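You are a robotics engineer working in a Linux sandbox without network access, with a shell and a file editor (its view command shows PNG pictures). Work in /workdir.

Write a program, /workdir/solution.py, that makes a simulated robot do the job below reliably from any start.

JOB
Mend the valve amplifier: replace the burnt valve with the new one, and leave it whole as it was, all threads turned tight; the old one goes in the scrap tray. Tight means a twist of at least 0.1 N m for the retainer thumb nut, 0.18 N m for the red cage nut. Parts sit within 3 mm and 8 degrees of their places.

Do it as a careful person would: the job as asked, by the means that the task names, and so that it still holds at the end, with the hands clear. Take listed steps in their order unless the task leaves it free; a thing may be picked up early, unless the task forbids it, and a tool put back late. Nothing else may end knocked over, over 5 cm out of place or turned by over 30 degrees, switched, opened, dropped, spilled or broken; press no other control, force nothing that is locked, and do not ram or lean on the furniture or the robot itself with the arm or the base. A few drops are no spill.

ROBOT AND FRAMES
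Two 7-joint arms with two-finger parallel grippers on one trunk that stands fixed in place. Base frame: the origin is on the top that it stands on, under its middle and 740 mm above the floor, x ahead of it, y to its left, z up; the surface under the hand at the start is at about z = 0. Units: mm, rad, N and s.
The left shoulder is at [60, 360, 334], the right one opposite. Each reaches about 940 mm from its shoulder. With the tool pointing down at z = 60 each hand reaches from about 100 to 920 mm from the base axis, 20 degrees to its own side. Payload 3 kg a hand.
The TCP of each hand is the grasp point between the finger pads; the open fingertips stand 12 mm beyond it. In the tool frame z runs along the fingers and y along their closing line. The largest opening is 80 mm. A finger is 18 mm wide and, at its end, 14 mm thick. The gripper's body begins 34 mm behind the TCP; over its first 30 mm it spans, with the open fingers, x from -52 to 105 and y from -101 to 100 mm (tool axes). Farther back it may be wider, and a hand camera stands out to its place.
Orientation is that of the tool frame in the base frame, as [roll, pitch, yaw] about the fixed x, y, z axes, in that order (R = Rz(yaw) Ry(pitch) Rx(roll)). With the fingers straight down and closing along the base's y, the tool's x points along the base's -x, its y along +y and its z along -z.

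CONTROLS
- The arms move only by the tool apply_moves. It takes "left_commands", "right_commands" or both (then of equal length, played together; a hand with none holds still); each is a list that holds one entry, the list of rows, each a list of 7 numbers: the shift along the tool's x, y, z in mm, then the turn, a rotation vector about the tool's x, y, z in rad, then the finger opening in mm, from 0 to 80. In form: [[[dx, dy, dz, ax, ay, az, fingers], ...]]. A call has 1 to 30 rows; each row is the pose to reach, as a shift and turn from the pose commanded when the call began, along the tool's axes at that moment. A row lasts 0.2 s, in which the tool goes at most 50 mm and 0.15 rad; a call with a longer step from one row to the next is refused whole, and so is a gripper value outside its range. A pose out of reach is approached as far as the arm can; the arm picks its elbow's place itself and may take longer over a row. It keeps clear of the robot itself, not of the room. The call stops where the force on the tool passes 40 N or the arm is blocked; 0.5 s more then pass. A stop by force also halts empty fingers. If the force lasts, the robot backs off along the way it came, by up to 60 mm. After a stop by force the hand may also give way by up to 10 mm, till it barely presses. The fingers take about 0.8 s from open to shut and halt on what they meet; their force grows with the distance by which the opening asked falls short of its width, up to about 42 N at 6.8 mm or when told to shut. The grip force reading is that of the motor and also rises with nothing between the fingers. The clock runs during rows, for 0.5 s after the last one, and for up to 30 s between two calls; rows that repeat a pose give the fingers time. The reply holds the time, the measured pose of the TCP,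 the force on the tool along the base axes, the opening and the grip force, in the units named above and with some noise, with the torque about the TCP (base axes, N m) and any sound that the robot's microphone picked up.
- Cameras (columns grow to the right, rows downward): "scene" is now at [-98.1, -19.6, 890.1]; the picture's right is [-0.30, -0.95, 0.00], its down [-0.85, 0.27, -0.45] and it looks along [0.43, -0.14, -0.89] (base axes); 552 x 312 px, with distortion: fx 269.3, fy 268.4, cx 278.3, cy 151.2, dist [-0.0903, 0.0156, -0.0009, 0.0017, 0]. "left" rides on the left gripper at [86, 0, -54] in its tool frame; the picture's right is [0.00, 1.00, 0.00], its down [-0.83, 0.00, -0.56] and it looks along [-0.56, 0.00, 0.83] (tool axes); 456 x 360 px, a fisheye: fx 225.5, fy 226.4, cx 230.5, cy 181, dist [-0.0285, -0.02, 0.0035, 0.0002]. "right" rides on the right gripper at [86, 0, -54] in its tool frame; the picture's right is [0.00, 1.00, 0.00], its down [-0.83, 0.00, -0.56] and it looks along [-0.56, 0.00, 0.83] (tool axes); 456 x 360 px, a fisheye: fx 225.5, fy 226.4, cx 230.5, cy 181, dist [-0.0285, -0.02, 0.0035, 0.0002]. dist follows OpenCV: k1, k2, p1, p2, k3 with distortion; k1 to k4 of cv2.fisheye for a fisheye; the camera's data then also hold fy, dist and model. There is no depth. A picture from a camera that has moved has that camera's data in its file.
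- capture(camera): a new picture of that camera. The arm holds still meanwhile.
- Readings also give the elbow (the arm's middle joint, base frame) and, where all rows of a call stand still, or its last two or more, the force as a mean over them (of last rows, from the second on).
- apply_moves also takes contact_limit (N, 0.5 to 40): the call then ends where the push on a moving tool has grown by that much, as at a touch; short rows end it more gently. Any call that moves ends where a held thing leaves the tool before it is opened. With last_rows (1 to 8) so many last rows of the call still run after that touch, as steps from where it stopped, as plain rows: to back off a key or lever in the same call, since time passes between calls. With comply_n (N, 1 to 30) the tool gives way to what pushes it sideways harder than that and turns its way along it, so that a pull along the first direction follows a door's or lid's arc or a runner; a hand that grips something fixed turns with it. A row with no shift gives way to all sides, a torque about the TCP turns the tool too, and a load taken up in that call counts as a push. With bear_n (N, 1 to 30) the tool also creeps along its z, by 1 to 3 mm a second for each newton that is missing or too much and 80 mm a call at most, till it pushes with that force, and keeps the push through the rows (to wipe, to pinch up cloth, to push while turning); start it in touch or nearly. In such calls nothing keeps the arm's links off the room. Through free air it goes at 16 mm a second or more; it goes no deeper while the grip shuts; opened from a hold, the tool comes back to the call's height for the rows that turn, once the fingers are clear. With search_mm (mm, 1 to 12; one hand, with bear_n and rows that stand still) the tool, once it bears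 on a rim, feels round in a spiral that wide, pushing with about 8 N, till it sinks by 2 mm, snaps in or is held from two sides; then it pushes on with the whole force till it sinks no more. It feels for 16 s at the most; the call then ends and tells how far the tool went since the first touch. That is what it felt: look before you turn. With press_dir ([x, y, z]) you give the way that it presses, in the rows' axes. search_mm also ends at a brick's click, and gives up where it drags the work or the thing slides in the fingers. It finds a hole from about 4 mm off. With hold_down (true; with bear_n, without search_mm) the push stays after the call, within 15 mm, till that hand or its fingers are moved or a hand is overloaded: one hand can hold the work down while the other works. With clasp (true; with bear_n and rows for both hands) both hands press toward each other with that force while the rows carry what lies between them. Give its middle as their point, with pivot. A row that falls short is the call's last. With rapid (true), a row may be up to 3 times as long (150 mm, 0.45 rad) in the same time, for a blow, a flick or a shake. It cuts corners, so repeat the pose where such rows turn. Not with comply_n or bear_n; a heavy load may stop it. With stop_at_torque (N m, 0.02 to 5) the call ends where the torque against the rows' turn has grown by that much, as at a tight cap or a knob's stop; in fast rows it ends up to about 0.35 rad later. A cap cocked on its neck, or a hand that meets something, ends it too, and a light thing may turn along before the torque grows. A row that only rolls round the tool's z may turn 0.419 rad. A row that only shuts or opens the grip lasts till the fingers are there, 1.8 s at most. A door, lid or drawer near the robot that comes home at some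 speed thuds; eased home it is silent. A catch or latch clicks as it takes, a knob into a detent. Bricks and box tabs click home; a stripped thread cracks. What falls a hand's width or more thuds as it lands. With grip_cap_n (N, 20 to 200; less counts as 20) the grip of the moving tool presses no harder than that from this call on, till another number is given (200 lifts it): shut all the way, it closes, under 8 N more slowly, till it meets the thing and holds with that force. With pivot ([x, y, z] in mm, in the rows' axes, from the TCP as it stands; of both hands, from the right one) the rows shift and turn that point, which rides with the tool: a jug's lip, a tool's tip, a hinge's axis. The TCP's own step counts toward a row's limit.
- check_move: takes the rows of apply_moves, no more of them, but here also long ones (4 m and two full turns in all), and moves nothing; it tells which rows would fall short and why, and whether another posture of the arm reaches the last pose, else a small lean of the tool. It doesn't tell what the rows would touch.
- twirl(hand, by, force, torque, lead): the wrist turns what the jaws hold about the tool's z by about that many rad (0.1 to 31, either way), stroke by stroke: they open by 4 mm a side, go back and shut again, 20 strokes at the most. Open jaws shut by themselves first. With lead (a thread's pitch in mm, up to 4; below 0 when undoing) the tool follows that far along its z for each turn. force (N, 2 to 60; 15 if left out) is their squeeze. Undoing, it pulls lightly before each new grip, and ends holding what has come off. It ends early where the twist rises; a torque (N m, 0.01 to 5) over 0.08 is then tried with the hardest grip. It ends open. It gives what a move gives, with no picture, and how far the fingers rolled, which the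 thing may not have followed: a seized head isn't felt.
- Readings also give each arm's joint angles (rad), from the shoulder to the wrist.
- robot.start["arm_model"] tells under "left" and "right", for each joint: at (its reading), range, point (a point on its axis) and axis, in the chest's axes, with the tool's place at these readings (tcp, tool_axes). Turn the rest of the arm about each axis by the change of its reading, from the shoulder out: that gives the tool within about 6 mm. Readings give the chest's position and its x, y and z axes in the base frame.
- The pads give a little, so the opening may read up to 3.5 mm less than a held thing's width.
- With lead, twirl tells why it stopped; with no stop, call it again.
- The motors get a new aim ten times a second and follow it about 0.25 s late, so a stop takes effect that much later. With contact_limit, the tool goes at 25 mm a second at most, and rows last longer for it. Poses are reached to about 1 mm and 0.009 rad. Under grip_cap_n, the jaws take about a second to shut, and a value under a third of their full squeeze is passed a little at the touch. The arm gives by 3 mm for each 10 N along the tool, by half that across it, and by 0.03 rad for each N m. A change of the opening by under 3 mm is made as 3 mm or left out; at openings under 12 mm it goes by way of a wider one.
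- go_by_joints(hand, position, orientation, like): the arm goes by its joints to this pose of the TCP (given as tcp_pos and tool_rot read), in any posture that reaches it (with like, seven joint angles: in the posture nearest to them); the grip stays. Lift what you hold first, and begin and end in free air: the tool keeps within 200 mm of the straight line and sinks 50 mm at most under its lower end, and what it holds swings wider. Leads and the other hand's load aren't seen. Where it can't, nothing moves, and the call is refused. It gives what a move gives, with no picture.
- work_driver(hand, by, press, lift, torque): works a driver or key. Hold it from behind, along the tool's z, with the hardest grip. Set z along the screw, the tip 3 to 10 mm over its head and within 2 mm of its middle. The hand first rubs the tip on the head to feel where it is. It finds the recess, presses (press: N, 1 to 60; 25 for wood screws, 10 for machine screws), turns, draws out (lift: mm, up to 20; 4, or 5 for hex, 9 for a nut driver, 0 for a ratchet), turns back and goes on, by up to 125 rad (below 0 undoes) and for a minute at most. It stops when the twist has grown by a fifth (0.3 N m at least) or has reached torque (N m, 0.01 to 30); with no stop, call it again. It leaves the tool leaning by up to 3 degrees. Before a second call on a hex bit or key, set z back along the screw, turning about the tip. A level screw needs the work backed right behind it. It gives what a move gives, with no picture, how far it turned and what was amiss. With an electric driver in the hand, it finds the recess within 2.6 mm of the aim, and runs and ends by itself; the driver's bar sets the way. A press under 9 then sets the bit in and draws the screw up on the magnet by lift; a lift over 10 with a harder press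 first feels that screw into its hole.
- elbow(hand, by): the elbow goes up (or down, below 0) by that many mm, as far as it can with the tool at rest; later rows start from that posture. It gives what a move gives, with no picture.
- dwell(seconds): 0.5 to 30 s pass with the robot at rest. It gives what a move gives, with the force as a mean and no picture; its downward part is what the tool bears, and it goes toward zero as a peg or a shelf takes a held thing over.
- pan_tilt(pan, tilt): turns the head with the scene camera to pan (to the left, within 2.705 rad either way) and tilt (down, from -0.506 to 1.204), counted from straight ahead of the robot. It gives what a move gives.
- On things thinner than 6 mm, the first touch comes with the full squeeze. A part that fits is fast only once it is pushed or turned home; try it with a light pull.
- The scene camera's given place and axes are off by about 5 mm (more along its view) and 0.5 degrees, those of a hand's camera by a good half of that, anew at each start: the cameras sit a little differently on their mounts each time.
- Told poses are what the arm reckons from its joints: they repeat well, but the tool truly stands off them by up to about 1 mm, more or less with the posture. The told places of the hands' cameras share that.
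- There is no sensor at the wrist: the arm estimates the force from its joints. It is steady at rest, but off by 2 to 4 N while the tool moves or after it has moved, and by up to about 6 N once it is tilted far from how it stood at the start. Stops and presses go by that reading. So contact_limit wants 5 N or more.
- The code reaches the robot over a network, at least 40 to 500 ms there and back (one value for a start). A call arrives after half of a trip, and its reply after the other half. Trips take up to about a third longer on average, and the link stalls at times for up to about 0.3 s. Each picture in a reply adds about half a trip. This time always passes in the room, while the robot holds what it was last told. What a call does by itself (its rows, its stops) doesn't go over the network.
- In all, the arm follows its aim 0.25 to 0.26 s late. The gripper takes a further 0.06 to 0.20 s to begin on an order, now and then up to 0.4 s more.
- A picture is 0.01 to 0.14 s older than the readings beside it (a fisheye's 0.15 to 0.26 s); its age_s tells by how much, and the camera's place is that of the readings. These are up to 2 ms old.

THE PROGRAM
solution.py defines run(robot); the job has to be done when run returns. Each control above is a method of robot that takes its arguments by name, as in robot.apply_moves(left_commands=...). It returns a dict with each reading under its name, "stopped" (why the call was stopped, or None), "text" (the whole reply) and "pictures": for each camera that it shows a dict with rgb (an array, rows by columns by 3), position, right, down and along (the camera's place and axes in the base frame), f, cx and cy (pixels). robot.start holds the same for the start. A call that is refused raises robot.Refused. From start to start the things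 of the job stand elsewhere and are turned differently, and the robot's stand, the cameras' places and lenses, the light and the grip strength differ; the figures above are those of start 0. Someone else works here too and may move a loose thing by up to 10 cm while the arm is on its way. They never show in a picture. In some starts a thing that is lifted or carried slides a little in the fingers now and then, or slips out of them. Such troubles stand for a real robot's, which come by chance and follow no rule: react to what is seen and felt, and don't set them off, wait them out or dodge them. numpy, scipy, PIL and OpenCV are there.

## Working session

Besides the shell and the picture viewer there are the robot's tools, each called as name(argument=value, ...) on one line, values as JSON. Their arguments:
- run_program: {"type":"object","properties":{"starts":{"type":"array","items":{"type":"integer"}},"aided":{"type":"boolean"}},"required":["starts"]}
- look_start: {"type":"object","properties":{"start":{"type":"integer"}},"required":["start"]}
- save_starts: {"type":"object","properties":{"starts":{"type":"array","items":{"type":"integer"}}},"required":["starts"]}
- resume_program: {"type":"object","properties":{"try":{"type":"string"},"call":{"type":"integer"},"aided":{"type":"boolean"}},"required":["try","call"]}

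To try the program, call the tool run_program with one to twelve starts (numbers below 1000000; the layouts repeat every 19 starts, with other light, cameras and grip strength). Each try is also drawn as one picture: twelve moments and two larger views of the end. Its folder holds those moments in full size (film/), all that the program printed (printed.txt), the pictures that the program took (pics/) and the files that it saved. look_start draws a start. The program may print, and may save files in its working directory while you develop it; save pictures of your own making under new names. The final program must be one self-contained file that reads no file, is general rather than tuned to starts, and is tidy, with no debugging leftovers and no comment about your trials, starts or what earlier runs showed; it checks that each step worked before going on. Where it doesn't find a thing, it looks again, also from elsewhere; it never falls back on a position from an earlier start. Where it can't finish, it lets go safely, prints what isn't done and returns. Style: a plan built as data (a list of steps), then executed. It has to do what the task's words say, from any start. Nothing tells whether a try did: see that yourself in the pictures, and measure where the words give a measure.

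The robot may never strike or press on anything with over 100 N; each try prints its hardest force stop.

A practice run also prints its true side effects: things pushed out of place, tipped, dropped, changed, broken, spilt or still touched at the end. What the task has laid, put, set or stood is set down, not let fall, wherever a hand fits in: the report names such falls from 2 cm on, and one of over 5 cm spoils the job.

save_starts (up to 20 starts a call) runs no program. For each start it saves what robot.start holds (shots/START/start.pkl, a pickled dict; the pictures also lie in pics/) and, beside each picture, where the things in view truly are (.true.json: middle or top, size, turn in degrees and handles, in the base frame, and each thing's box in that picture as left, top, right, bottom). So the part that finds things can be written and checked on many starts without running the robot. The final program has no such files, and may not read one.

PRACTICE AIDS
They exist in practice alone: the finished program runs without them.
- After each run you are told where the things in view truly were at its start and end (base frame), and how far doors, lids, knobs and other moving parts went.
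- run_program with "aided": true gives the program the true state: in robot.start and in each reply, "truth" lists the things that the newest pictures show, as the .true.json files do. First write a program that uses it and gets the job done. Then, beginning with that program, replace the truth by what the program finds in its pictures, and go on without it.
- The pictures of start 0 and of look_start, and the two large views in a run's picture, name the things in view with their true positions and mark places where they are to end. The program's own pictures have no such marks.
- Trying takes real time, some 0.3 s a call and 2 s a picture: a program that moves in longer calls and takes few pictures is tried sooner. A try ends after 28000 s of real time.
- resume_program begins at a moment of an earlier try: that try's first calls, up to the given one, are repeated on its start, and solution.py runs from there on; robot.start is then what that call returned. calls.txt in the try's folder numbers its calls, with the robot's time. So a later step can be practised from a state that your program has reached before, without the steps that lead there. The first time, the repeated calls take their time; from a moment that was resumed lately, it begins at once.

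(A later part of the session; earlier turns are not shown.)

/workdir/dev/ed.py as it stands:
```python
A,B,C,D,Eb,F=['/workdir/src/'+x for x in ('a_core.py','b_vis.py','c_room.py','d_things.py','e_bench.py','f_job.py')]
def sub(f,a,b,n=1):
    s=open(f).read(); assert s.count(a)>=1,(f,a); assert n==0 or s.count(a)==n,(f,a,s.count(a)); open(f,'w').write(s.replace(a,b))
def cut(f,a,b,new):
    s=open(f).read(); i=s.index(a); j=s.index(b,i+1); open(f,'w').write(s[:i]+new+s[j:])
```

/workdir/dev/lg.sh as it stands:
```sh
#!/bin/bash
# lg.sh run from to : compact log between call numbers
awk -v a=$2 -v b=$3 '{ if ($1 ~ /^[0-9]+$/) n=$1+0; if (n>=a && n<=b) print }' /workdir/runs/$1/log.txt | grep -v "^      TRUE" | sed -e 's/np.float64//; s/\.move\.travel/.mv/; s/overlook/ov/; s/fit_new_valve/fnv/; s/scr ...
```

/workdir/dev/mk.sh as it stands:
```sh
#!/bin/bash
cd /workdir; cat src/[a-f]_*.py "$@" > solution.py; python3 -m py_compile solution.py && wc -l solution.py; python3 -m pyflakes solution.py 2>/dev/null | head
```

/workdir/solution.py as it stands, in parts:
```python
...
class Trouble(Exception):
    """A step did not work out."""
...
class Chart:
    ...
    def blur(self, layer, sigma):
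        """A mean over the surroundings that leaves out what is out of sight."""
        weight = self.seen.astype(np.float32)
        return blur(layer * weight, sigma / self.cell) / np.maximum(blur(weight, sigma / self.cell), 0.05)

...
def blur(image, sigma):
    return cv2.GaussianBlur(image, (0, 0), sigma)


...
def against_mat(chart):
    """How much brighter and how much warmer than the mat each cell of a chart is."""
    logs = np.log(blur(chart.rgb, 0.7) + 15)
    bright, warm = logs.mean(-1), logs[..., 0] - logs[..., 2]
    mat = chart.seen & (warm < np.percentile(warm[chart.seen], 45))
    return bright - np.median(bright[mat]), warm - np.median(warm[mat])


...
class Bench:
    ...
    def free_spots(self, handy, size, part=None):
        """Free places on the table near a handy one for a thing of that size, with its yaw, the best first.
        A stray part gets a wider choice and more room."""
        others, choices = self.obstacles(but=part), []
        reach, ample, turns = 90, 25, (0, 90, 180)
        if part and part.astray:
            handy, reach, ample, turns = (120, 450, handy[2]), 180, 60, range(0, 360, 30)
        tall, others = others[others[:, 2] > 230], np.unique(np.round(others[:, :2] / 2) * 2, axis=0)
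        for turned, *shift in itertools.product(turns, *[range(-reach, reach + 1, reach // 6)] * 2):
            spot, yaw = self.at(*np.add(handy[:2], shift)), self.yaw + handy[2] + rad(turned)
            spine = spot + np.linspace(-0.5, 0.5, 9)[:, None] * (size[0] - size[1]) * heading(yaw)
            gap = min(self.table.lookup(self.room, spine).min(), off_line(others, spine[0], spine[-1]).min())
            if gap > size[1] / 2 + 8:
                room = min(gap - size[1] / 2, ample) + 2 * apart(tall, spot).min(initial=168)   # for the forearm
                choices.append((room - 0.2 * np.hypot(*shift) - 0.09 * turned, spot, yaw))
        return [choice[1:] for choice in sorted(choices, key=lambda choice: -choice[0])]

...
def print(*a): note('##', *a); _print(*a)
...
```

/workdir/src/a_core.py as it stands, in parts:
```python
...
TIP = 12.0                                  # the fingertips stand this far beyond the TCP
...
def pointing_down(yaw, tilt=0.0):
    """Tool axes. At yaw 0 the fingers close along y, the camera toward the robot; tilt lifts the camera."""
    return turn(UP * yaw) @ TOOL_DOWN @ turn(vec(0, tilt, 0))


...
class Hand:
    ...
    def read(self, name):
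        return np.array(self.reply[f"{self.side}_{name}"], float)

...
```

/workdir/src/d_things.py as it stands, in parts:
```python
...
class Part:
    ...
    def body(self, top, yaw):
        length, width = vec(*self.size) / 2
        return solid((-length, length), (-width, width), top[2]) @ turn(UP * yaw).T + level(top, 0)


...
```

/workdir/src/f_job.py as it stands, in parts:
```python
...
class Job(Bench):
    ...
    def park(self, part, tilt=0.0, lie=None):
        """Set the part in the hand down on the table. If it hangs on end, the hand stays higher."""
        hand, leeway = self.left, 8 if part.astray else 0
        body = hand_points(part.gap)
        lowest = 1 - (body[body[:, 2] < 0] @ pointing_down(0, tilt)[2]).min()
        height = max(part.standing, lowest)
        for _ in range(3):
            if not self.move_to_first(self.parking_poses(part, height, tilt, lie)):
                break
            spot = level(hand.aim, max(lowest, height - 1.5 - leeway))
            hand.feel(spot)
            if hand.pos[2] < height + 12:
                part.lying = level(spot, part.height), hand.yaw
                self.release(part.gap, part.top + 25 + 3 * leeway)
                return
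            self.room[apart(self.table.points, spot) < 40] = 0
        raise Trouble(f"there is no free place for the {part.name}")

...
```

View /workdir/runs/036_start39/film.png

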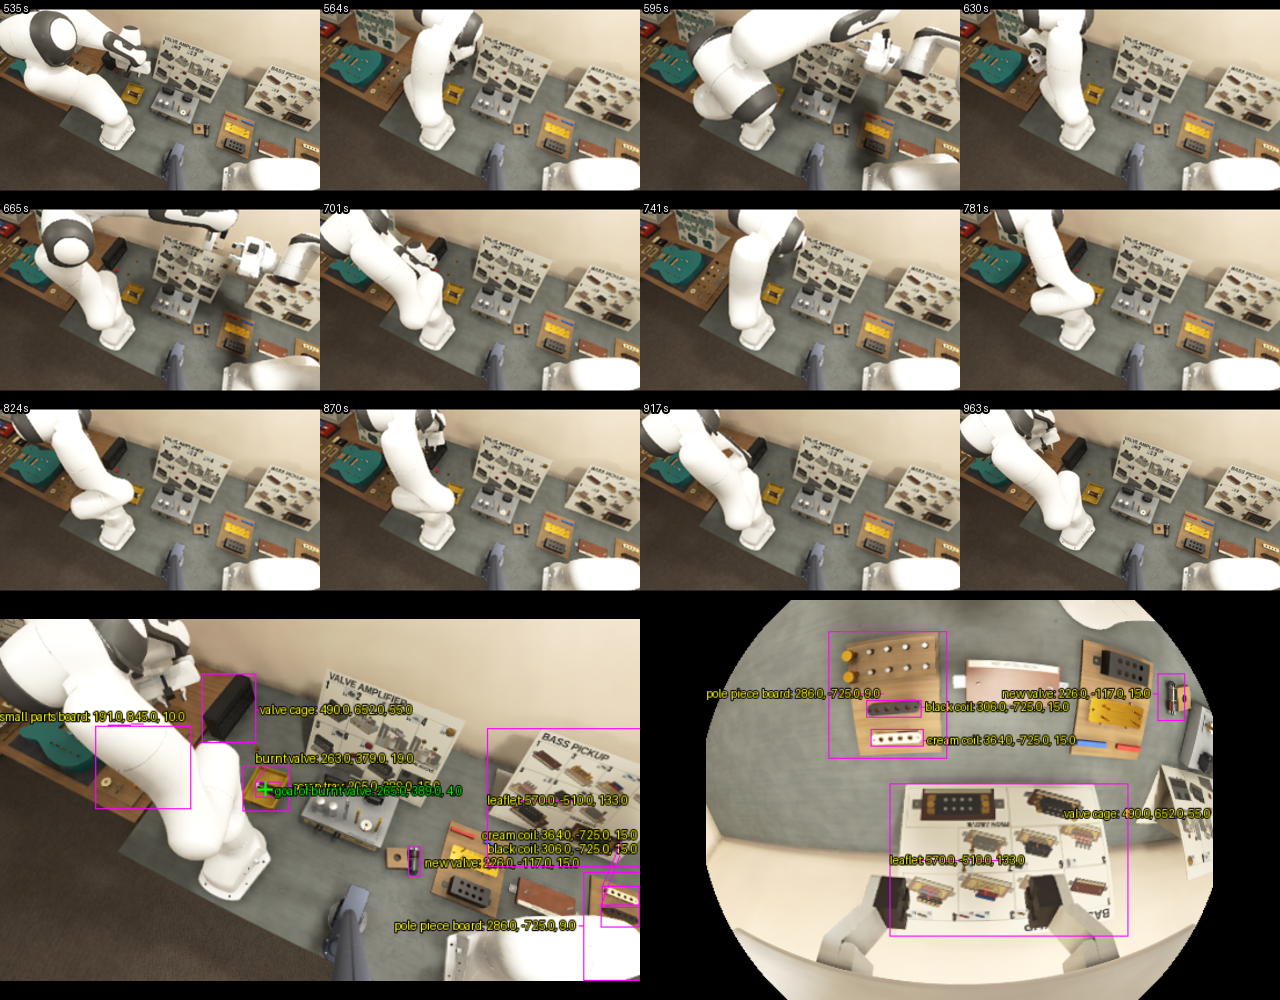

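```bash
cd /workdir; dev/lg.sh 036_start39 12 47 230 | grep -v PIC; dev/lg.sh 036_start39 62 90 200 | grep -v PIC
```

```text
14 t554 trial.upset.set_down_anew.outer.approach.move L [456.0 477.7 37.3] yaw 90 F [0.7 -1.9 -2.3] Tz 0.24 w 48.0 0.1 q [0.6 0.5 -0.7 2.6 1.0 0.4 0.6] ez588   
   > approach (20 1 0 0 (6.2) 180)
15 t555 trial.upset.set_down_anew.close_on.settle L [455.9 477.6 37.2] yaw 90 F [-0.1 -0.8 -1.2] Tz 0.27 w 48.0 0.1 q [0.6 0.5 -0.7 2.6 1.0 0.4 0.6] ez588   
16 t557 trial.upset.set_down_anew.close_on.settle L [455.3 477.1 36.9] yaw 90 F [-0.9 -0.9 -0.3] Tz 0.09 w 48.0 0.1 q [0.6 0.5 -0.7 2.6 1.0 0.3 0.6] ez589   
17 t560 trial.upset.set_down_anew.close_on.feel L [455.4 477.8 12.5] yaw 90 F [1.0 -0.2 1.0] Tz 0.21 w 48.0 0.5 q [0.5 0.5 -0.6 2.5 1.1 0.3 0.5] ez571 CL8 STOP row 9 touch
      TEXT left joints allow a turn about the tool's z of: [5.76 -1.745] | stopped in row 9 touch
18 t561 trial.upset.set_down_anew.close_on L [455.3 477.8 12.6] yaw 90 F [1.0 -0.6 0.7] Tz 0.24 w 48.0 0.0 q [0.5 0.5 -0.6 2.5 1.1 0.3 0.5] ez571 CL6 STOP row 2 touch
19 t562 trial.upset.set_down_anew.close_on.grip.fingers L [455.3 477.9 12.6] yaw 90 F [1.0 -0.1 0.0] Tz 0.22 w 35.5 39.1 q [0.5 0.5 -0.6 2.5 1.1 0.3 0.5] ez571 cap200  
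20 t564 trial.upset.set_down_anew.lift L [455.1 477.4 42.4] yaw 90 F [0.3 -1.3 -0.8] Tz -0.03 w 35.5 39.0 q [0.6 0.4 -0.7 2.6 0.9 0.4 0.6] ez593   
22 t570 trial.upset.set_down_anew.turn_over.move L [450.8 124.8 364.4] yaw -57 F [0.7 1.3 -2.4] Tz 0.16 w 35.5 39.2 q [2.5 0.6 -2.1 2.3 0.5 1.3 -0.9] ez618   
23 t572 trial.upset.set_down_anew.turn_over.move L [449.5 46.3 427.6] yaw -90 F [0.5 -0.5 -3.1] Tz 0.13 w 35.5 38.5 q [2.5 0.5 -2.1 2.0 0.4 1.4 -1.2] ez629   
24 t574 trial.upset.set_down_anew.turn_over.bring_right.fingers R [300.4 -600.1 399.9] yaw -0 F [-0.6 -0.3 0.3] Tz 0.0 w 52.0 0.0 q [0.4 -1.1 -0.8 2.5 -0.7 1.6 -0.1] ez516   
      TEXT right joints allow a turn about the tool's z of: [3.84 -3.84]
25 t578 trial.upset.set_down_anew.turn_over.bring_right.swing_to R [450.3 -60.0 421.7] yaw 90 tilt 90 F [2.1 -0.4 0.2] Tz 0.31 w 52.0 0.1 q [0.5 -0.3 -0.2 2.6 1.7 1.3 -2.3] ez660   
26 t579 trial.upset.set_down_anew.turn_over.hold_with_right.settle R [449.6 -31.8 422.3] yaw 90 tilt 90 F [2.6 -1.7 -0.5] Tz 0.43 w 52.0 0.0 q [0.5 -0.3 -0.2 2.5 1.8 1.2 -2.3] ez660   
27 t581 trial.upset.set_down_anew.turn_over.hold_with_right.settle R [450.2 -32.3 421.7] yaw 90 tilt 90 F [3.1 -1.8 0.2] Tz 0.47 w 52.0 0.1 q [0.5 -0.3 -0.2 2.5 1.8 1.3 -2.3] ez660   
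28 t583 trial.upset.set_down_anew.turn_over.hold_with_right.feel R [449.6 -4.3 422.3] yaw 90 tilt 90 F [2.6 -0.9 0.5] Tz 0.37 w 52.0 0.0 q [0.6 -0.2 -0.1 2.5 1.8 1.2 -2.3] ez660 CL8  
29 t584 trial.upset.set_down_anew.turn_over.hold_with_right.grip.fingers R [449.8 -3.9 422.1] yaw 90 tilt 90 F [0.3 -1.8 0.4] Tz 0.38 w 35.5 26.9 q [0.6 -0.2 -0.1 2.5 1.8 1.2 -2.3] ez660 cap30  
30 t586 trial.upset.set_down_anew.turn_over.fingers L [450.0 46.2 427.2] yaw -90 F [-0.2 -1.3 -1.9] Tz 0.19 w 47.5 0.1 q [2.5 0.5 -2.1 2.0 0.4 1.4 -1.3] ez629   
31 t587 trial.upset.set_down_anew.turn_over.back_off L [449.5 46.4 467.7] yaw -90 F [1.1 -1.6 -0.4] Tz 0.0 w 47.5 0.0 q [2.5 0.5 -2.1 1.9 0.4 1.5 -1.2] ez630   
32 t591 trial.upset.set_down_anew.turn_over R [449.9 -4.2 422.0] yaw -57 tilt 90 F [3.6 1.3 0.6] Tz 0.47 w 35.5 26.6 q [0.6 -0.2 -0.2 2.5 1.8 1.2 0.3] ez660   
33 t593 trial.upset.set_down_anew.turn_over R [450.2 -4.2 422.2] yaw -90 tilt 90 F [1.9 -0.5 0.3] Tz 0.3 w 35.5 26.7 q [0.6 -0.2 -0.2 2.5 1.8 1.2 0.8] ez660   
34 t594 trial.upset.set_down_anew.turn_over.take_over.close_on.settle L [449.5 46.3 467.4] yaw -90 F [0.2 -1.5 -1.4] Tz 0.18 w 47.5 0.0 q [2.5 0.5 -2.1 1.9 0.4 1.5 -1.2] ez632   
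35 t596 trial.upset.set_down_anew.turn_over.take_over.close_on.settle L [450.8 46.8 467.6] yaw -90 F [0.4 -1.3 -1.7] Tz 0.12 w 47.5 0.2 q [2.5 0.5 -2.1 1.9 0.4 1.5 -1.2] ez632   
36 t598 trial.upset.set_down_anew.turn_over.take_over.close_on.settle L [449.8 46.6 468.2] yaw -90 F [-0.4 -1.6 -2.3] Tz 0.13 w 47.5 0.0 q [2.5 0.5 -2.1 1.9 0.4 1.5 -1.2] ez632   
37 t601 trial.upset.set_down_anew.turn_over.take_over.close_on.feel L [449.6 46.9 428.1] yaw -90 F [-0.3 -1.0 -0.1] Tz 0.43 w 47.5 0.2 q [2.5 0.5 -2.1 2.0 0.4 1.4 -1.3] ez629 CL8  
38 t602 trial.upset.set_down_anew.turn_over.take_over.close_on.grip.fingers L [449.6 46.9 427.9] yaw -90 F [0.1 -0.2 0.3] Tz 0.41 w 35.5 39.3 q [2.5 0.5 -2.1 2.0 0.4 1.4 -1.3] ez629 cap200  
39 t604 trial.upset.set_down_anew.turn_over.take_over.fingers R [449.9 -4.2 422.0] yaw -90 tilt 90 F [2.1 -0.5 0.1] Tz 0.31 w 51.5 0.0 q [0.6 -0.2 -0.2 2.5 1.8 1.2 0.8] ez660   
40 t605 trial.upset.set_down_anew.turn_over.take_over.back_off R [450.2 -48.9 421.7] yaw -90 tilt 90 F [3.6 -0.8 -0.2] Tz 0.5 w 51.5 0.1 q [0.6 -0.3 -0.2 2.5 1.7 1.3 0.8] ez660   
41 t606 trial.upset.set_down_anew.turn_over.rest_right R [449.3 -130.7 422.5] yaw -90 tilt 90 F [2.5 -0.1 1.3] Tz 0.55 w 51.5 0.1 q [0.5 -0.4 -0.4 2.6 1.5 1.4 0.9] ez657   
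42 t610 trial.upset.set_down_anew.turn_over.rest_right.swing_to R [300.2 -600.3 400.3] yaw 0 F [0.6 -1.2 0.7] Tz 0.08 w 51.5 0.0 q [0.4 -1.1 -0.8 2.5 -0.7 1.6 -0.1] ez516   
44 t616 trial.upset.set_down_anew.park.move_to_first L [311.1 592.5 39.9] yaw -90 F [1.1 -3.2 -1.9] Tz 0.32 w 35.5 38.9 q [1.8 -0.3 -2.7 2.8 -0.9 0.1 -1.7] ez619   
45 t620 trial.upset.set_down_anew.park.feel L [311.2 592.6 12.2] yaw -90 F [-1.5 -2.2 -0.9] Tz 0.18 w 35.5 38.9 q [1.6 -0.4 -2.6 2.7 -1.3 0.2 -1.3] ez589 CL8 STOP row 13 the force on the tool passed its limit at 40 N (the readings
      TEXT left joints allow a turn about the tool's z of: [2.269 -3.491] | stops so far: 1 the hardest at 40 N | stopped in row 13 the force on the tool passed its limit at 40 N (the readings are from after the stop)
46 t621 trial.upset.set_down_anew.park.release.fingers L [310.9 592.4 12.4] yaw -90 F [-0.5 -1.5 -1.1] Tz 0.07 w 45.6 0.1 q [1.6 -0.4 -2.6 2.7 -1.3 0.2 -1.3] ez589  STOP row 1 the force on the tool passed its limit at 40 N (the re
47 t623 trial.upset.set_down_anew.park.release.fingers L [311.1 592.4 12.2] yaw -90 F [-0.1 -1.7 -1.3] Tz 0.06 w 48.5 0.0 q [1.6 -0.4 -2.6 2.7 -1.3 0.2 -1.3] ez589   
      TEXT left joints allow a turn about the tool's z of: [2.269 -3.491] | stops so far: 2 the hardest at 40 N
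62 t647 trial.upset.locate.retrieve.set_down_anew.outer.approach.move L [310.7 590.8 43.7] yaw -89 F [0.2 -1.5 0.4] Tz 0.48 w 48.5 0.0 q [1.7 -0.3 -2.6 2.8 -0.9 0.2 -1.7] ez621   
   > approach (20 1 0 0 (6.2) 0)
63 t648 trial.upset.locate.retrieve.set_down_anew.close_on.settle L [310.4 590.7 43.9] yaw -89 F [1.4 -0.4 -1.1] Tz 0.39 w 48.5 0.1 q [1.6 -0.3 -2.6 2.8 -0.9 0.2 -1.6] ez620   
64 t651 trial.upset.locate.retrieve.set_down_anew.close_on.feel L [310.5 591.1 14.5] yaw -89 F [0.9 -0.4 -1.4] Tz 0.42 w 48.5 0.2 q [1.5 -0.5 -2.5 2.7 -1.3 0.3 -1.3] ez587 CL8  
65 t652 trial.upset.locate.retrieve.set_down_anew.close_on.grip.fingers L [310.5 591.1 14.6] yaw -89 F [1.0 -0.3 -1.2] Tz 0.42 w 35.5 38.8 q [1.5 -0.5 -2.5 2.7 -1.3 0.3 -1.3] ez587 cap200  
66 t654 trial.upset.locate.retrieve.set_down_anew.lift L [310.4 591.2 44.2] yaw -89 F [1.0 -1.9 -3.7] Tz 0.09 w 35.5 38.9 q [1.3 -0.4 -2.3 2.8 -1.2 0.3 -1.5] ez609   
68 t660 trial.upset.locate.retrieve.set_down_anew.turn_over.move L [450.2 46.9 427.6] yaw -90 F [0.1 -0.8 -3.0] Tz 0.21 w 35.5 39.1 q [1.1 -0.2 -0.4 2.0 -0.1 1.3 -0.8] ez659   
69 t661 trial.upset.locate.retrieve.set_down_anew.turn_over.bring_right.fingers R [299.0 -600.3 399.8] yaw 0 F [0.8 -0.6 0.4] Tz 0.02 w 51.5 0.1 q [0.4 -1.1 -0.8 2.5 -0.7 1.6 -0.1] ez517   
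      TEXT right joints allow a turn about the tool's z of: [3.84 -3.84] | stops so far: 2 the hardest at 40 N
70 t665 trial.upset.locate.retrieve.set_down_anew.turn_over.bring_right.swing_to R [449.7 -60.0 422.0] yaw 90 tilt 90 F [2.6 -1.8 1.2] Tz 0.27 w 51.5 0.1 q [0.5 -0.3 -0.2 2.6 1.7 1.3 -2.3] ez660   
      TEXT stops so far: 2 the hardest at 40 N
71 t667 trial.upset.locate.retrieve.set_down_anew.turn_over.hold_with_right.settle R [450.4 -32.1 422.0] yaw 90 tilt 90 F [2.2 -1.1 1.0] Tz 0.37 w 51.5 0.1 q [0.6 -0.3 -0.2 2.5 1.8 1.2 -2.3] ez660   
72 t669 trial.upset.locate.retrieve.set_down_anew.turn_over.hold_with_right.feel R [450.7 -3.9 422.7] yaw 90 tilt 90 F [3.5 -0.9 -0.4] Tz 0.46 w 51.5 0.0 q [0.6 -0.2 -0.1 2.5 1.8 1.2 -2.3] ez660 CL8  
73 t670 trial.upset.locate.retrieve.set_down_anew.turn_over.hold_with_right.grip.fingers R [450.5 -4.0 421.9] yaw 90 tilt 90 F [2.1 -0.7 -0.1] Tz 0.45 w 35.5 26.9 q [0.6 -0.2 -0.1 2.5 1.8 1.2 -2.3] ez
74 t672 trial.upset.locate.retrieve.set_down_anew.turn_over.fingers L [450.3 47.1 427.5] yaw -90 F [0.7 -1.5 -1.7] Tz 0.23 w 47.7 0.1 q [1.1 -0.2 -0.4 2.0 -0.1 1.3 -0.8] ez659   
75 t673 trial.upset.locate.retrieve.set_down_anew.turn_over.back_off L [450.5 47.0 467.7] yaw -90 F [0.2 -1.2 -1.9] Tz 0.03 w 47.7 0.0 q [1.1 -0.2 -0.4 1.9 -0.1 1.4 -0.8] ez659   
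76 t678 trial.upset.locate.retrieve.set_down_anew.turn_over R [450.5 -4.0 421.8] yaw -57 tilt 90 F [2.8 -0.7 1.1] Tz 0.34 w 35.5 27.1 q [0.6 -0.2 -0.2 2.5 1.8 1.2 0.3] ez660   
77 t679 trial.upset.locate.retrieve.set_down_anew.turn_over R [450.5 -3.8 422.4] yaw -90 tilt 90 F [3.2 -0.1 0.5] Tz 0.43 w 35.5 27.1 q [0.6 -0.2 -0.2 2.5 1.8 1.2 0.8] ez660   
78 t680 trial.upset.locate.retrieve.set_down_anew.turn_over.take_over.close_on.settle L [450.6 46.9 467.2] yaw -90 F [0.7 -1.1 -0.9] Tz 0.03 w 47.7 0.1 q [1.1 -0.2 -0.4 1.9 -0.1 1.4 -0.8] ez659   
79 t682 trial.upset.locate.retrieve.set_down_anew.turn_over.take_over.close_on.settle L [449.6 47.2 468.2] yaw -90 F [0.4 -0.9 -0.9] Tz 0.06 w 47.7 0.1 q [1.1 -0.2 -0.4 1.9 -0.1 1.4 -0.8] ez659   
80 t685 trial.upset.locate.retrieve.set_down_anew.turn_over.take_over.close_on.feel L [449.8 46.6 427.9] yaw -90 F [1.1 -0.7 0.3] Tz 0.38 w 47.7 0.0 q [1.1 -0.2 -0.4 2.0 -0.1 1.3 -0.8] ez659 CL8  
81 t687 trial.upset.locate.retrieve.set_down_anew.turn_over.take_over.close_on.grip.fingers L [450.5 46.8 428.2] yaw -90 F [2.7 -0.3 0.5] Tz 0.33 w 35.5 38.4 q [1.1 -0.2 -0.4 2.0 -0.1 1.3 -0.8] ez659 
82 t688 trial.upset.locate.retrieve.set_down_anew.turn_over.take_over.fingers R [450.6 -3.8 422.4] yaw -90 tilt 90 F [3.1 0.0 0.5] Tz 0.41 w 51.5 0.1 q [0.6 -0.2 -0.2 2.5 1.8 1.2 0.8] ez660   
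83 t690 trial.upset.locate.retrieve.set_down_anew.turn_over.take_over.back_off R [451.0 -49.3 422.0] yaw -90 tilt 90 F [2.1 -0.4 0.3] Tz 0.27 w 51.5 0.1 q [0.6 -0.3 -0.2 2.5 1.7 1.3 0.8] ez660   
84 t691 trial.upset.locate.retrieve.set_down_anew.turn_over.rest_right R [449.7 -130.3 422.2] yaw -89 tilt 90 F [3.0 -0.4 0.1] Tz 0.36 w 51.5 0.0 q [0.5 -0.4 -0.4 2.6 1.5 1.4 0.9] ez657   
85 t695 trial.upset.locate.retrieve.set_down_anew.turn_over.rest_right.swing_to R [299.8 -599.8 400.4] yaw -0 F [-1.7 0.2 0.8] Tz -0.11 w 51.5 0.1 q [0.4 -1.1 -0.8 2.5 -0.7 1.6 -0.1] ez516   
87 t701 trial.upset.locate.retrieve.set_down_anew.park.move_to_first L [311.4 592.2 39.7] yaw -90 F [0.5 0.1 -1.2] Tz 0.31 w 35.5 39.4 q [1.4 -0.4 -2.4 2.8 -1.1 0.3 -1.5] ez609   
88 t704 trial.upset.locate.retrieve.set_down_anew.park.feel L [310.8 592.7 12.6] yaw -90 F [0.4 -2.6 -0.9] Tz 0.33 w 35.5 38.9 q [1.4 -0.5 -2.5 2.7 -1.4 0.3 -1.3] ez583 CL8 STOP row 13 touch
89 t706 trial.upset.locate.retrieve.set_down_anew.park.release.fingers L [310.9 592.6 12.6] yaw -90 F [0.3 -3.0 0.2] Tz 0.33 w 47.7 0.1 q [1.4 -0.5 -2.5 2.7 -1.4 0.3 -1.3] ez583   
90 t707 trial.upset.locate.retrieve.set_down_anew.park.release.back_off L [310.9 592.9 49.7] yaw -90 F [0.1 -1.0 -2.2] Tz -0.03 w 47.7 0.0 q [1.3 -0.3 -2.3 2.8 -1.1 0.3 -1.5] ez614   
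```

```bash
cd /workdir; cat > /tmp/e.py <<'EOF'
exec(open('dev/ed.py').read())
sub(F,'''        lowest = 1 - (body[body[:, 2] < 0] @ pointing_down(0, tilt)[2]).min()
''','''        lowest = 1.3 + max(TIP, -(body[body[:, 2] < 0] @ pointing_down(0, tilt)[2]).min())
''')
EOF
python3 /tmp/e.py; cat src/b_vis.py; awk 'length>120 {print FILENAME": "FNR}' src/*.py
```

```text
# ---------------------------------------------------------------- pictures

class View:
    """A picture with its camera. The mount is a small shift and turn of the camera in its own axes."""

    def __init__(self, picture, mount=np.zeros(6)):
        self.picture = picture
        self.rgb = picture["rgb"].astype(np.float32)
        told = np.array([picture["right"], picture["down"], picture["along"]], float).T
        told = Rotation.from_matrix(told).as_matrix()
        self.eye = np.array(picture["position"], float) + told @ mount[:3]
        self.axes = told @ turn(mount[3:])
        self.focal = vec(picture["f"], picture["fy"])
        self.centre = vec(picture["cx"], picture["cy"])

    def project(self, points):
        """Pixels of points; those outside the lens's field get a pixel outside the picture."""
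        seen = (np.asarray(points, float) - self.eye) @ self.axes
        k = self.picture["dist"]
        off_axis = np.hypot(seen[..., 0], seen[..., 1]) + 1e-9
        angle = np.arctan2(off_axis, seen[..., 2])
        if self.picture["model"] == "fisheye":
            bent = angle * np.polyval([k[3], k[2], k[1], k[0], 1], angle ** 2)
        else:
            bent = np.tan(angle) * np.polyval([k[4], k[1], k[0], 1], np.tan(angle) ** 2)
        pixels = seen[..., :2] * (bent / off_axis)[..., None] * self.focal + self.centre
        return np.where((angle < 1.0)[..., None], pixels, -100.0)

    def sees(self, points):
        """Whether points lie within the picture; of a hand's camera, in the part clear of the fingers."""
        height, width = self.rgb.shape[:2]
        pixels = self.project(points)
        bottom = 0.65 * height if self.picture["model"] == "fisheye" else height
        return ((pixels > 2) & (pixels < vec(width, bottom) - 2)).all(-1)

    def sample(self, points):
        """Colours at a grid of points, black where they are out of sight."""
        pixels = self.project(points).astype(np.float32)
        return np.clip(cv2.remap(self.rgb, pixels[..., 0], pixels[..., 1], cv2.INTER_CUBIC), 0, 255)


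class Chart:
    """A view laid flat on the level plane through a point: rows run along y, columns along x."""

    def __init__(self, view, middle, reach, cell):
        self.middle, self.cell, self.half = np.array(middle, float), cell, round(reach / cell)
        steps = np.arange(-self.half, self.half + 1) * cell
        self.points = self.middle + np.stack([*np.meshgrid(steps, steps), np.zeros((steps.size,) * 2)], -1)
        self.rgb = view.sample(self.points)
        self.seen = view.sees(self.points)

    def blur(self, layer, sigma):
        """A mean over the surroundings that leaves out what is out of sight."""
        weight = self.seen.astype(np.float32)
        return blur(layer * weight, sigma / self.cell) / np.maximum(blur(weight, sigma / self.cell), 0.05)

    def point(self, column, row):
        return self.middle + vec(column - self.half, row - self.half, 0) * self.cell

    def lookup(self, layer, points):
        cells = ((points - self.middle)[..., :2] / self.cell + self.half).astype(np.float32)
        cells = cells.reshape(1, -1, 2) if cells.ndim < 3 else cells
        values = cv2.remap(layer, cells[..., 0], cells[..., 1], cv2.INTER_LINEAR, borderMode=cv2.BORDER_REPLICATE)
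        return values.reshape(points.shape[:-1])


def redness(rgb):
    red, green, blue = np.moveaxis(rgb, -1, 0)
    return (red - green - 1.5 * np.abs(green - blue)) / (red + 25)


def yellowness(rgb):
    red, green, blue = np.moveaxis(rgb, -1, 0)
    return (np.minimum(red, 1.35 * green) - blue) / (red + 25)


def blur(image, sigma):
    return cv2.GaussianBlur(image, (0, 0), sigma)


def disc(radius):
    return cv2.getStructuringElement(cv2.MORPH_ELLIPSE, (2 * round(radius) + 1,) * 2)


def edge_field(rgb, sigma):
    """Edges as doubled-angle vectors, whose length levels off at 1 for a clear edge."""
    smooth = blur(np.log(rgb + 30), sigma)
    gx, gy = (cv2.Sobel(smooth, cv2.CV_32F, *order) * sigma / 8 for order in ((1, 0), (0, 1)))
    strength = (gx * gx + gy * gy).sum(-1)
    field = np.stack([(gx * gx - gy * gy).sum(-1), (2 * gx * gy).sum(-1)], -1)
    return field / (np.sqrt(strength + 1e-9) * (np.sqrt(strength) + 0.08))[..., None]


def circle(radius, x=0.0, span=math.pi, facing=0.0, squash=1.0):
    """An outline: rows of x, y and the direction across the edge, about a millimetre apart."""
    angles = facing + np.linspace(-span, span, max(24, round(2 * span * radius)), endpoint=False)
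    cos, sin = np.cos(angles), np.sin(angles)
    return np.column_stack([x + radius * squash * cos, radius * sin, np.arctan2(squash * sin, cos)])


def lengthwise(start, end, *offsets):
    return np.array([(x, sign * y, math.pi / 2) for x in np.arange(start, end + 0.1)
                     for y in offsets for sign in (-1, 1)])


def crosswise(reach, *places):
    return np.array([(x, y, 0.0) for x in places for y in np.arange(-reach, reach + 0.1)])


def slots(places, direction=0.0):
    """Narrow slots across an outline, at both sides of its middle. A quarter turn stands for their absence."""
    return np.array([(sign * x + edge, y, direction) for x in places for sign in (-1, 1)
                     for edge in (-1.5, 1.5) for y in np.linspace(-14, 14, 6)])


def placed(outline, x, y, yaw):
    """The outline's points in the plane and the doubled-angle vectors of its edges."""
    points = np.column_stack([outline[:, :2], np.zeros(len(outline))]) @ turn(UP * yaw).T + vec(x, y, 0)
    across = 2 * (outline[:, 2] + yaw)
    return points, np.column_stack([np.cos(across), np.sin(across)])


def extent(outline):
    return np.linalg.norm(outline[:, :2], axis=1).max()


def match_outline(views, outline, around, reach, yaws, cell, cues=lambda charts: {}):
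    """How well a level outline lies on the edges that the views agree on, at best, with its place and yaw.
    The function `cues` gives layers of bonuses, each with the place along the outline's x at which it counts."""
    size = extent(outline)
    charts = [Chart(view, around, reach + size + 4 * cell, cell) for view in views]
    chart, bonuses = charts[0], cues(charts)
    field = np.mean([edge_field(chart.rgb, 1.5) for chart in charts], axis=0)
    half = math.ceil(size / cell) + 1
    best = (-np.inf, None)
    for yaw in yaws:
        points, edges = placed(outline, 0, 0, yaw)
        xs, ys = (np.round(points[:, :2] / cell).astype(int) + half).T
        stamp = np.zeros((2 * half + 1, 2 * half + 1, 2), np.float32)
        np.add.at(stamp, (ys, xs), edges / len(edges))
        scores = cv2.matchTemplate(field, stamp, cv2.TM_CCORR)
        for along, layer in bonuses.items():
            x, y, _ = np.round(along * heading(yaw) / cell).astype(int) + half
            scores += layer[y:y + len(scores), x:x + len(scores)]
        _, score, _, (column, row) = cv2.minMaxLoc(scores)
        if score > best[0]:
            best = score, vec(*chart.point(column + half, row + half)[:2], yaw * size)
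    layers = cv2.split(field)

    def misfit(pose):
        points, edges = placed(outline, pose[0], pose[1], pose[2] / size)
        return -np.mean(sum(chart.lookup(layer, points) * edge for layer, edge in zip(layers, edges.T)))

    fit = minimize(misfit, best[1], method="Nelder-Mead",
                   options={"initial_simplex": best[1] + cell * np.eye(4, 3), "xatol": 0.03})
    return best[0] + misfit(best[1]) - fit.fun, level(fit.x, around[2]), fit.x[2] / size


def peaks(chart, response, spacing, count):
    """The points of a chart's highest peaks, the highest first."""
    size = 2 * round(spacing / chart.cell) + 1
    tops = response == cv2.dilate(response, np.ones((size, size), np.uint8))
    return chart.points[tops][np.argsort(-response[tops])[:count]]


def middle_of_peak(places, response, share):
    return np.average(places, weights=np.maximum(response - share * response.max(), 1e-9))


def blobs(chart, mask):
    """The points of each connected patch of a mask, the largest first."""
    count, labels = cv2.connectedComponents(mask.astype(np.uint8))
    sizes = np.bincount(labels.ravel())
    return [chart.points[labels == label] for label in sorted(range(1, count), key=lambda n: -sizes[n])[:12]]


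def fit_disc(view, guess, radius, colour):
    """The middle of a round top, from its far rim, where its colour gives way to the background."""
    middle, radii = np.array(guess, float), np.linspace(radius - 3.5, radius + 3.5, 36)
    for _ in range(4):
        angles = angle_of(middle - view.eye) + np.linspace(-1.6, 1.6, 48)
        spokes = np.column_stack([np.cos(angles), np.sin(angles), 0 * angles])
        tint = view.sample(middle + spokes[:, None] * radii[None, :, None]) @ colour
        inside, outside = tint[:, :6].mean(1, keepdims=True), tint[:, -6:].mean(1, keepdims=True)
        share = np.clip((tint - outside) / np.maximum(inside - outside, 5), 0, 1).mean(1)
        rim = (middle + spokes * (radii[0] + 7 * share)[:, None])[:, :2]
        fit = least_squares(lambda xy: np.linalg.norm(rim - xy, axis=1) - radius, middle[:2],
                            loss="cauchy", f_scale=0.25)
        middle = level(fit.x, middle[2])
    sound = (np.abs(fit.fun) < 0.7) & (inside - outside > 12).ravel()
    return middle, sound.mean()
```

```bash
cd /workdir; cat > /tmp/e.py <<'EOF'
exec(open('dev/ed.py').read())
sub(D,'''    logs = np.log(blur(chart.rgb, 0.7) + 15)
''','''    if not chart.seen.any():
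        raise Trouble("the camera does not get to see the table")
    logs = np.log(blur(chart.rgb, 0.7) + 15)
''')
sub(Eb,'''        return [choice[1:] for choice in sorted(choices''','''        if not choices:
            raise Trouble("there is no free place on the table")
        return [choice[1:] for choice in sorted(choices''')
EOF
python3 /tmp/e.py; dev/mk.sh; python3 - <<'EOF'
import ast,re
s=open('/workdir/solution.py').read(); t=ast.parse(s)
names=set()
for n in ast.walk(t):
    if isinstance(n,(ast.FunctionDef,ast.ClassDef)): names.add(n.name)
    if isinstance(n,ast.Assign):
        for x in n.targets:
            for y in ast.walk(x):
                if isinstance(y,ast.Name) and y.id.isupper(): names.add(y.id)
                if isinstance(y,ast.Attribute): names.add(y.attr)
for n in sorted(names):
    if len(re.findall(r'\b'+n+r'\b',s))<2: print('unused',n)
# unused args
for n in ast.walk(t):
    if isinstance(n,ast.FunctionDef):
        used={y.id for y in ast.walk(n) if isinstance(y,ast.Name)}
        for a in n.args.args:
            if a.arg not in used and a.arg!='self': print('arg',n.name,a.arg)
EOF
grep -nE "#" solution.py | grep -viE "^[0-9]+:# -{10}|# ---- " | cut -c1-170
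```

```text
1905 solution.py
arg cues chart
arg sightings doubt
22:CAMERA = np.array([86.0, 0.0, -54.0])       # a hand's camera in its tool frame
23:TIP = 12.0                                  # the fingertips stand this far beyond the TCP
24:HARDEST = 200                               # the grip cap that leaves the full squeeze
109:    WRIST = (rad(-186), rad(94))        # the left tool's yaw, counted from the arm's bearing
110:    CAUGHT = 0.75                       # no roll needs this much torque
111:    FOLDED = 335.0                      # nearer to its shoulder the hand may meet the robot's body
228:            if np.linalg.norm(spin - before) > math.pi:     # past a half turn, the turn goes on the same way round
265:        except Trouble:     # a jolt as the fingers let go halts them
562:# The amplifier's frame: under the post, x toward its back, y to its left.
564:    ((-43, 130), (-126, 121), 52), ((-57, -43), (-6, 16), 44), ((-57, -43), (49, 71), 44),      # box, knobs
565:    ((-4, 4), (-4, 4), 174), ((-4, 4), (-38, -30), 152), ((-4, 4), (-100, -92), 152),           # post, studs
566:    ((-12, 12), (28, 90), 110), ((66, 124), (-88, -27), 104), ((66, 126), (27, 103), 112))])    # cans, coils
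571:# A valve, along its axis from the tips of its pins.
581:    height: float           # of the outline over the ground
582:    middle: float           # the height at which the fingers take it
583:    span: float             # the yaws up to this one look different
584:    rightings: tuple = ()   # unless it is upright: the grips that tip it on toward that
585:    handicap: float = 0.0   # the lead that it needs over another aspect
605:    seat: float             # its place, to the left of the post
606:    seated: float           # the height there
607:    standing: float         # the height when it stands on the table
608:    top: float              # its top, counted from the TCP
609:    size: tuple             # its length and the width that the fingers take
610:    gap: float              # the opening that passes it
611:    parking: tuple          # a handy place on the table, in the amplifier's frame, and the hand's yaw there
612:    aspects: list           # upright first
616:        self.lying = None   # (its top, the yaw of a hand that takes it) while it is off the amplifier
617:        self.astray = False     # whether it may be anywhere and lie in any way
654:    tint: object            # a function that tells how much a colour is like the nut's
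657:    tight: float            # the twist that is asked for
658:    lowest: float = 0.0     # the height that keeps the turning fingers off what lies below
659:    sweep: tuple = None     # the hand's yaws that keep them off the post
666:        self.undone = 0.0   # how far it has been turned out
707:    lying: tuple = None     # (its middle, the heading from pins to top) once it is known to lie somewhere
738:    side: int               # 1: the camera toward the thing's top
739:    pitch: float = 0.0      # the fingers slant toward its foot
740:    lean: float = 0.0       # the hand leans round its axis
742:    gap: float = 36.0       # the opening on the way in
743:    width: float = GLASS    # of what is then between the fingers
744:    spin: float = 0.0       # a round thing can be taken from any side
745:    tip: float = 0.0        # how far the hand is to raise the thing's top before it sets it down
1002:    GROUNDS = np.arange(0, 170, 7.5)        # the heights at which a fallen thing may have come to rest
1014:        self.load = None            # the part or valve that is being carried
1015:        self.side_grip = None       # how the left hand holds a valve, unless from the top
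1176:                room = min(gap - size[1] / 2, ample) + 2 * apart(tall, spot).min(initial=168)   # for the forearm
1298:    SOCKET_YAW = rad(-52)           # the hand's yaw at the socket, between the studs and clear of the post
1299:    MEETING = vec(450, 0, 400)      # the tips of a valve's pins while it changes hands
1406:            if seen.ground > 2:     # only on the table does its height tell which way up it is
1436:        if grip.tip:    # a nut that is upside down first comes to lie on its side
1654:        except Trouble:     # the fingers rode up its round sides: they bear on it instead
1699:        hand, facing = self.left, rad(90)       # away from the right hand
1742:        valve.fitted = not valve.lying      # one that fell over the socket is felt for here only once
1832:        elif abs(left.read("joint angles")[4]) > 1.4:       # the wrist has turned over
```

```bash
cd /workdir; cp solution.py dev/clean_037.py; grep -c "development only" solution.py
```

```text
0
```

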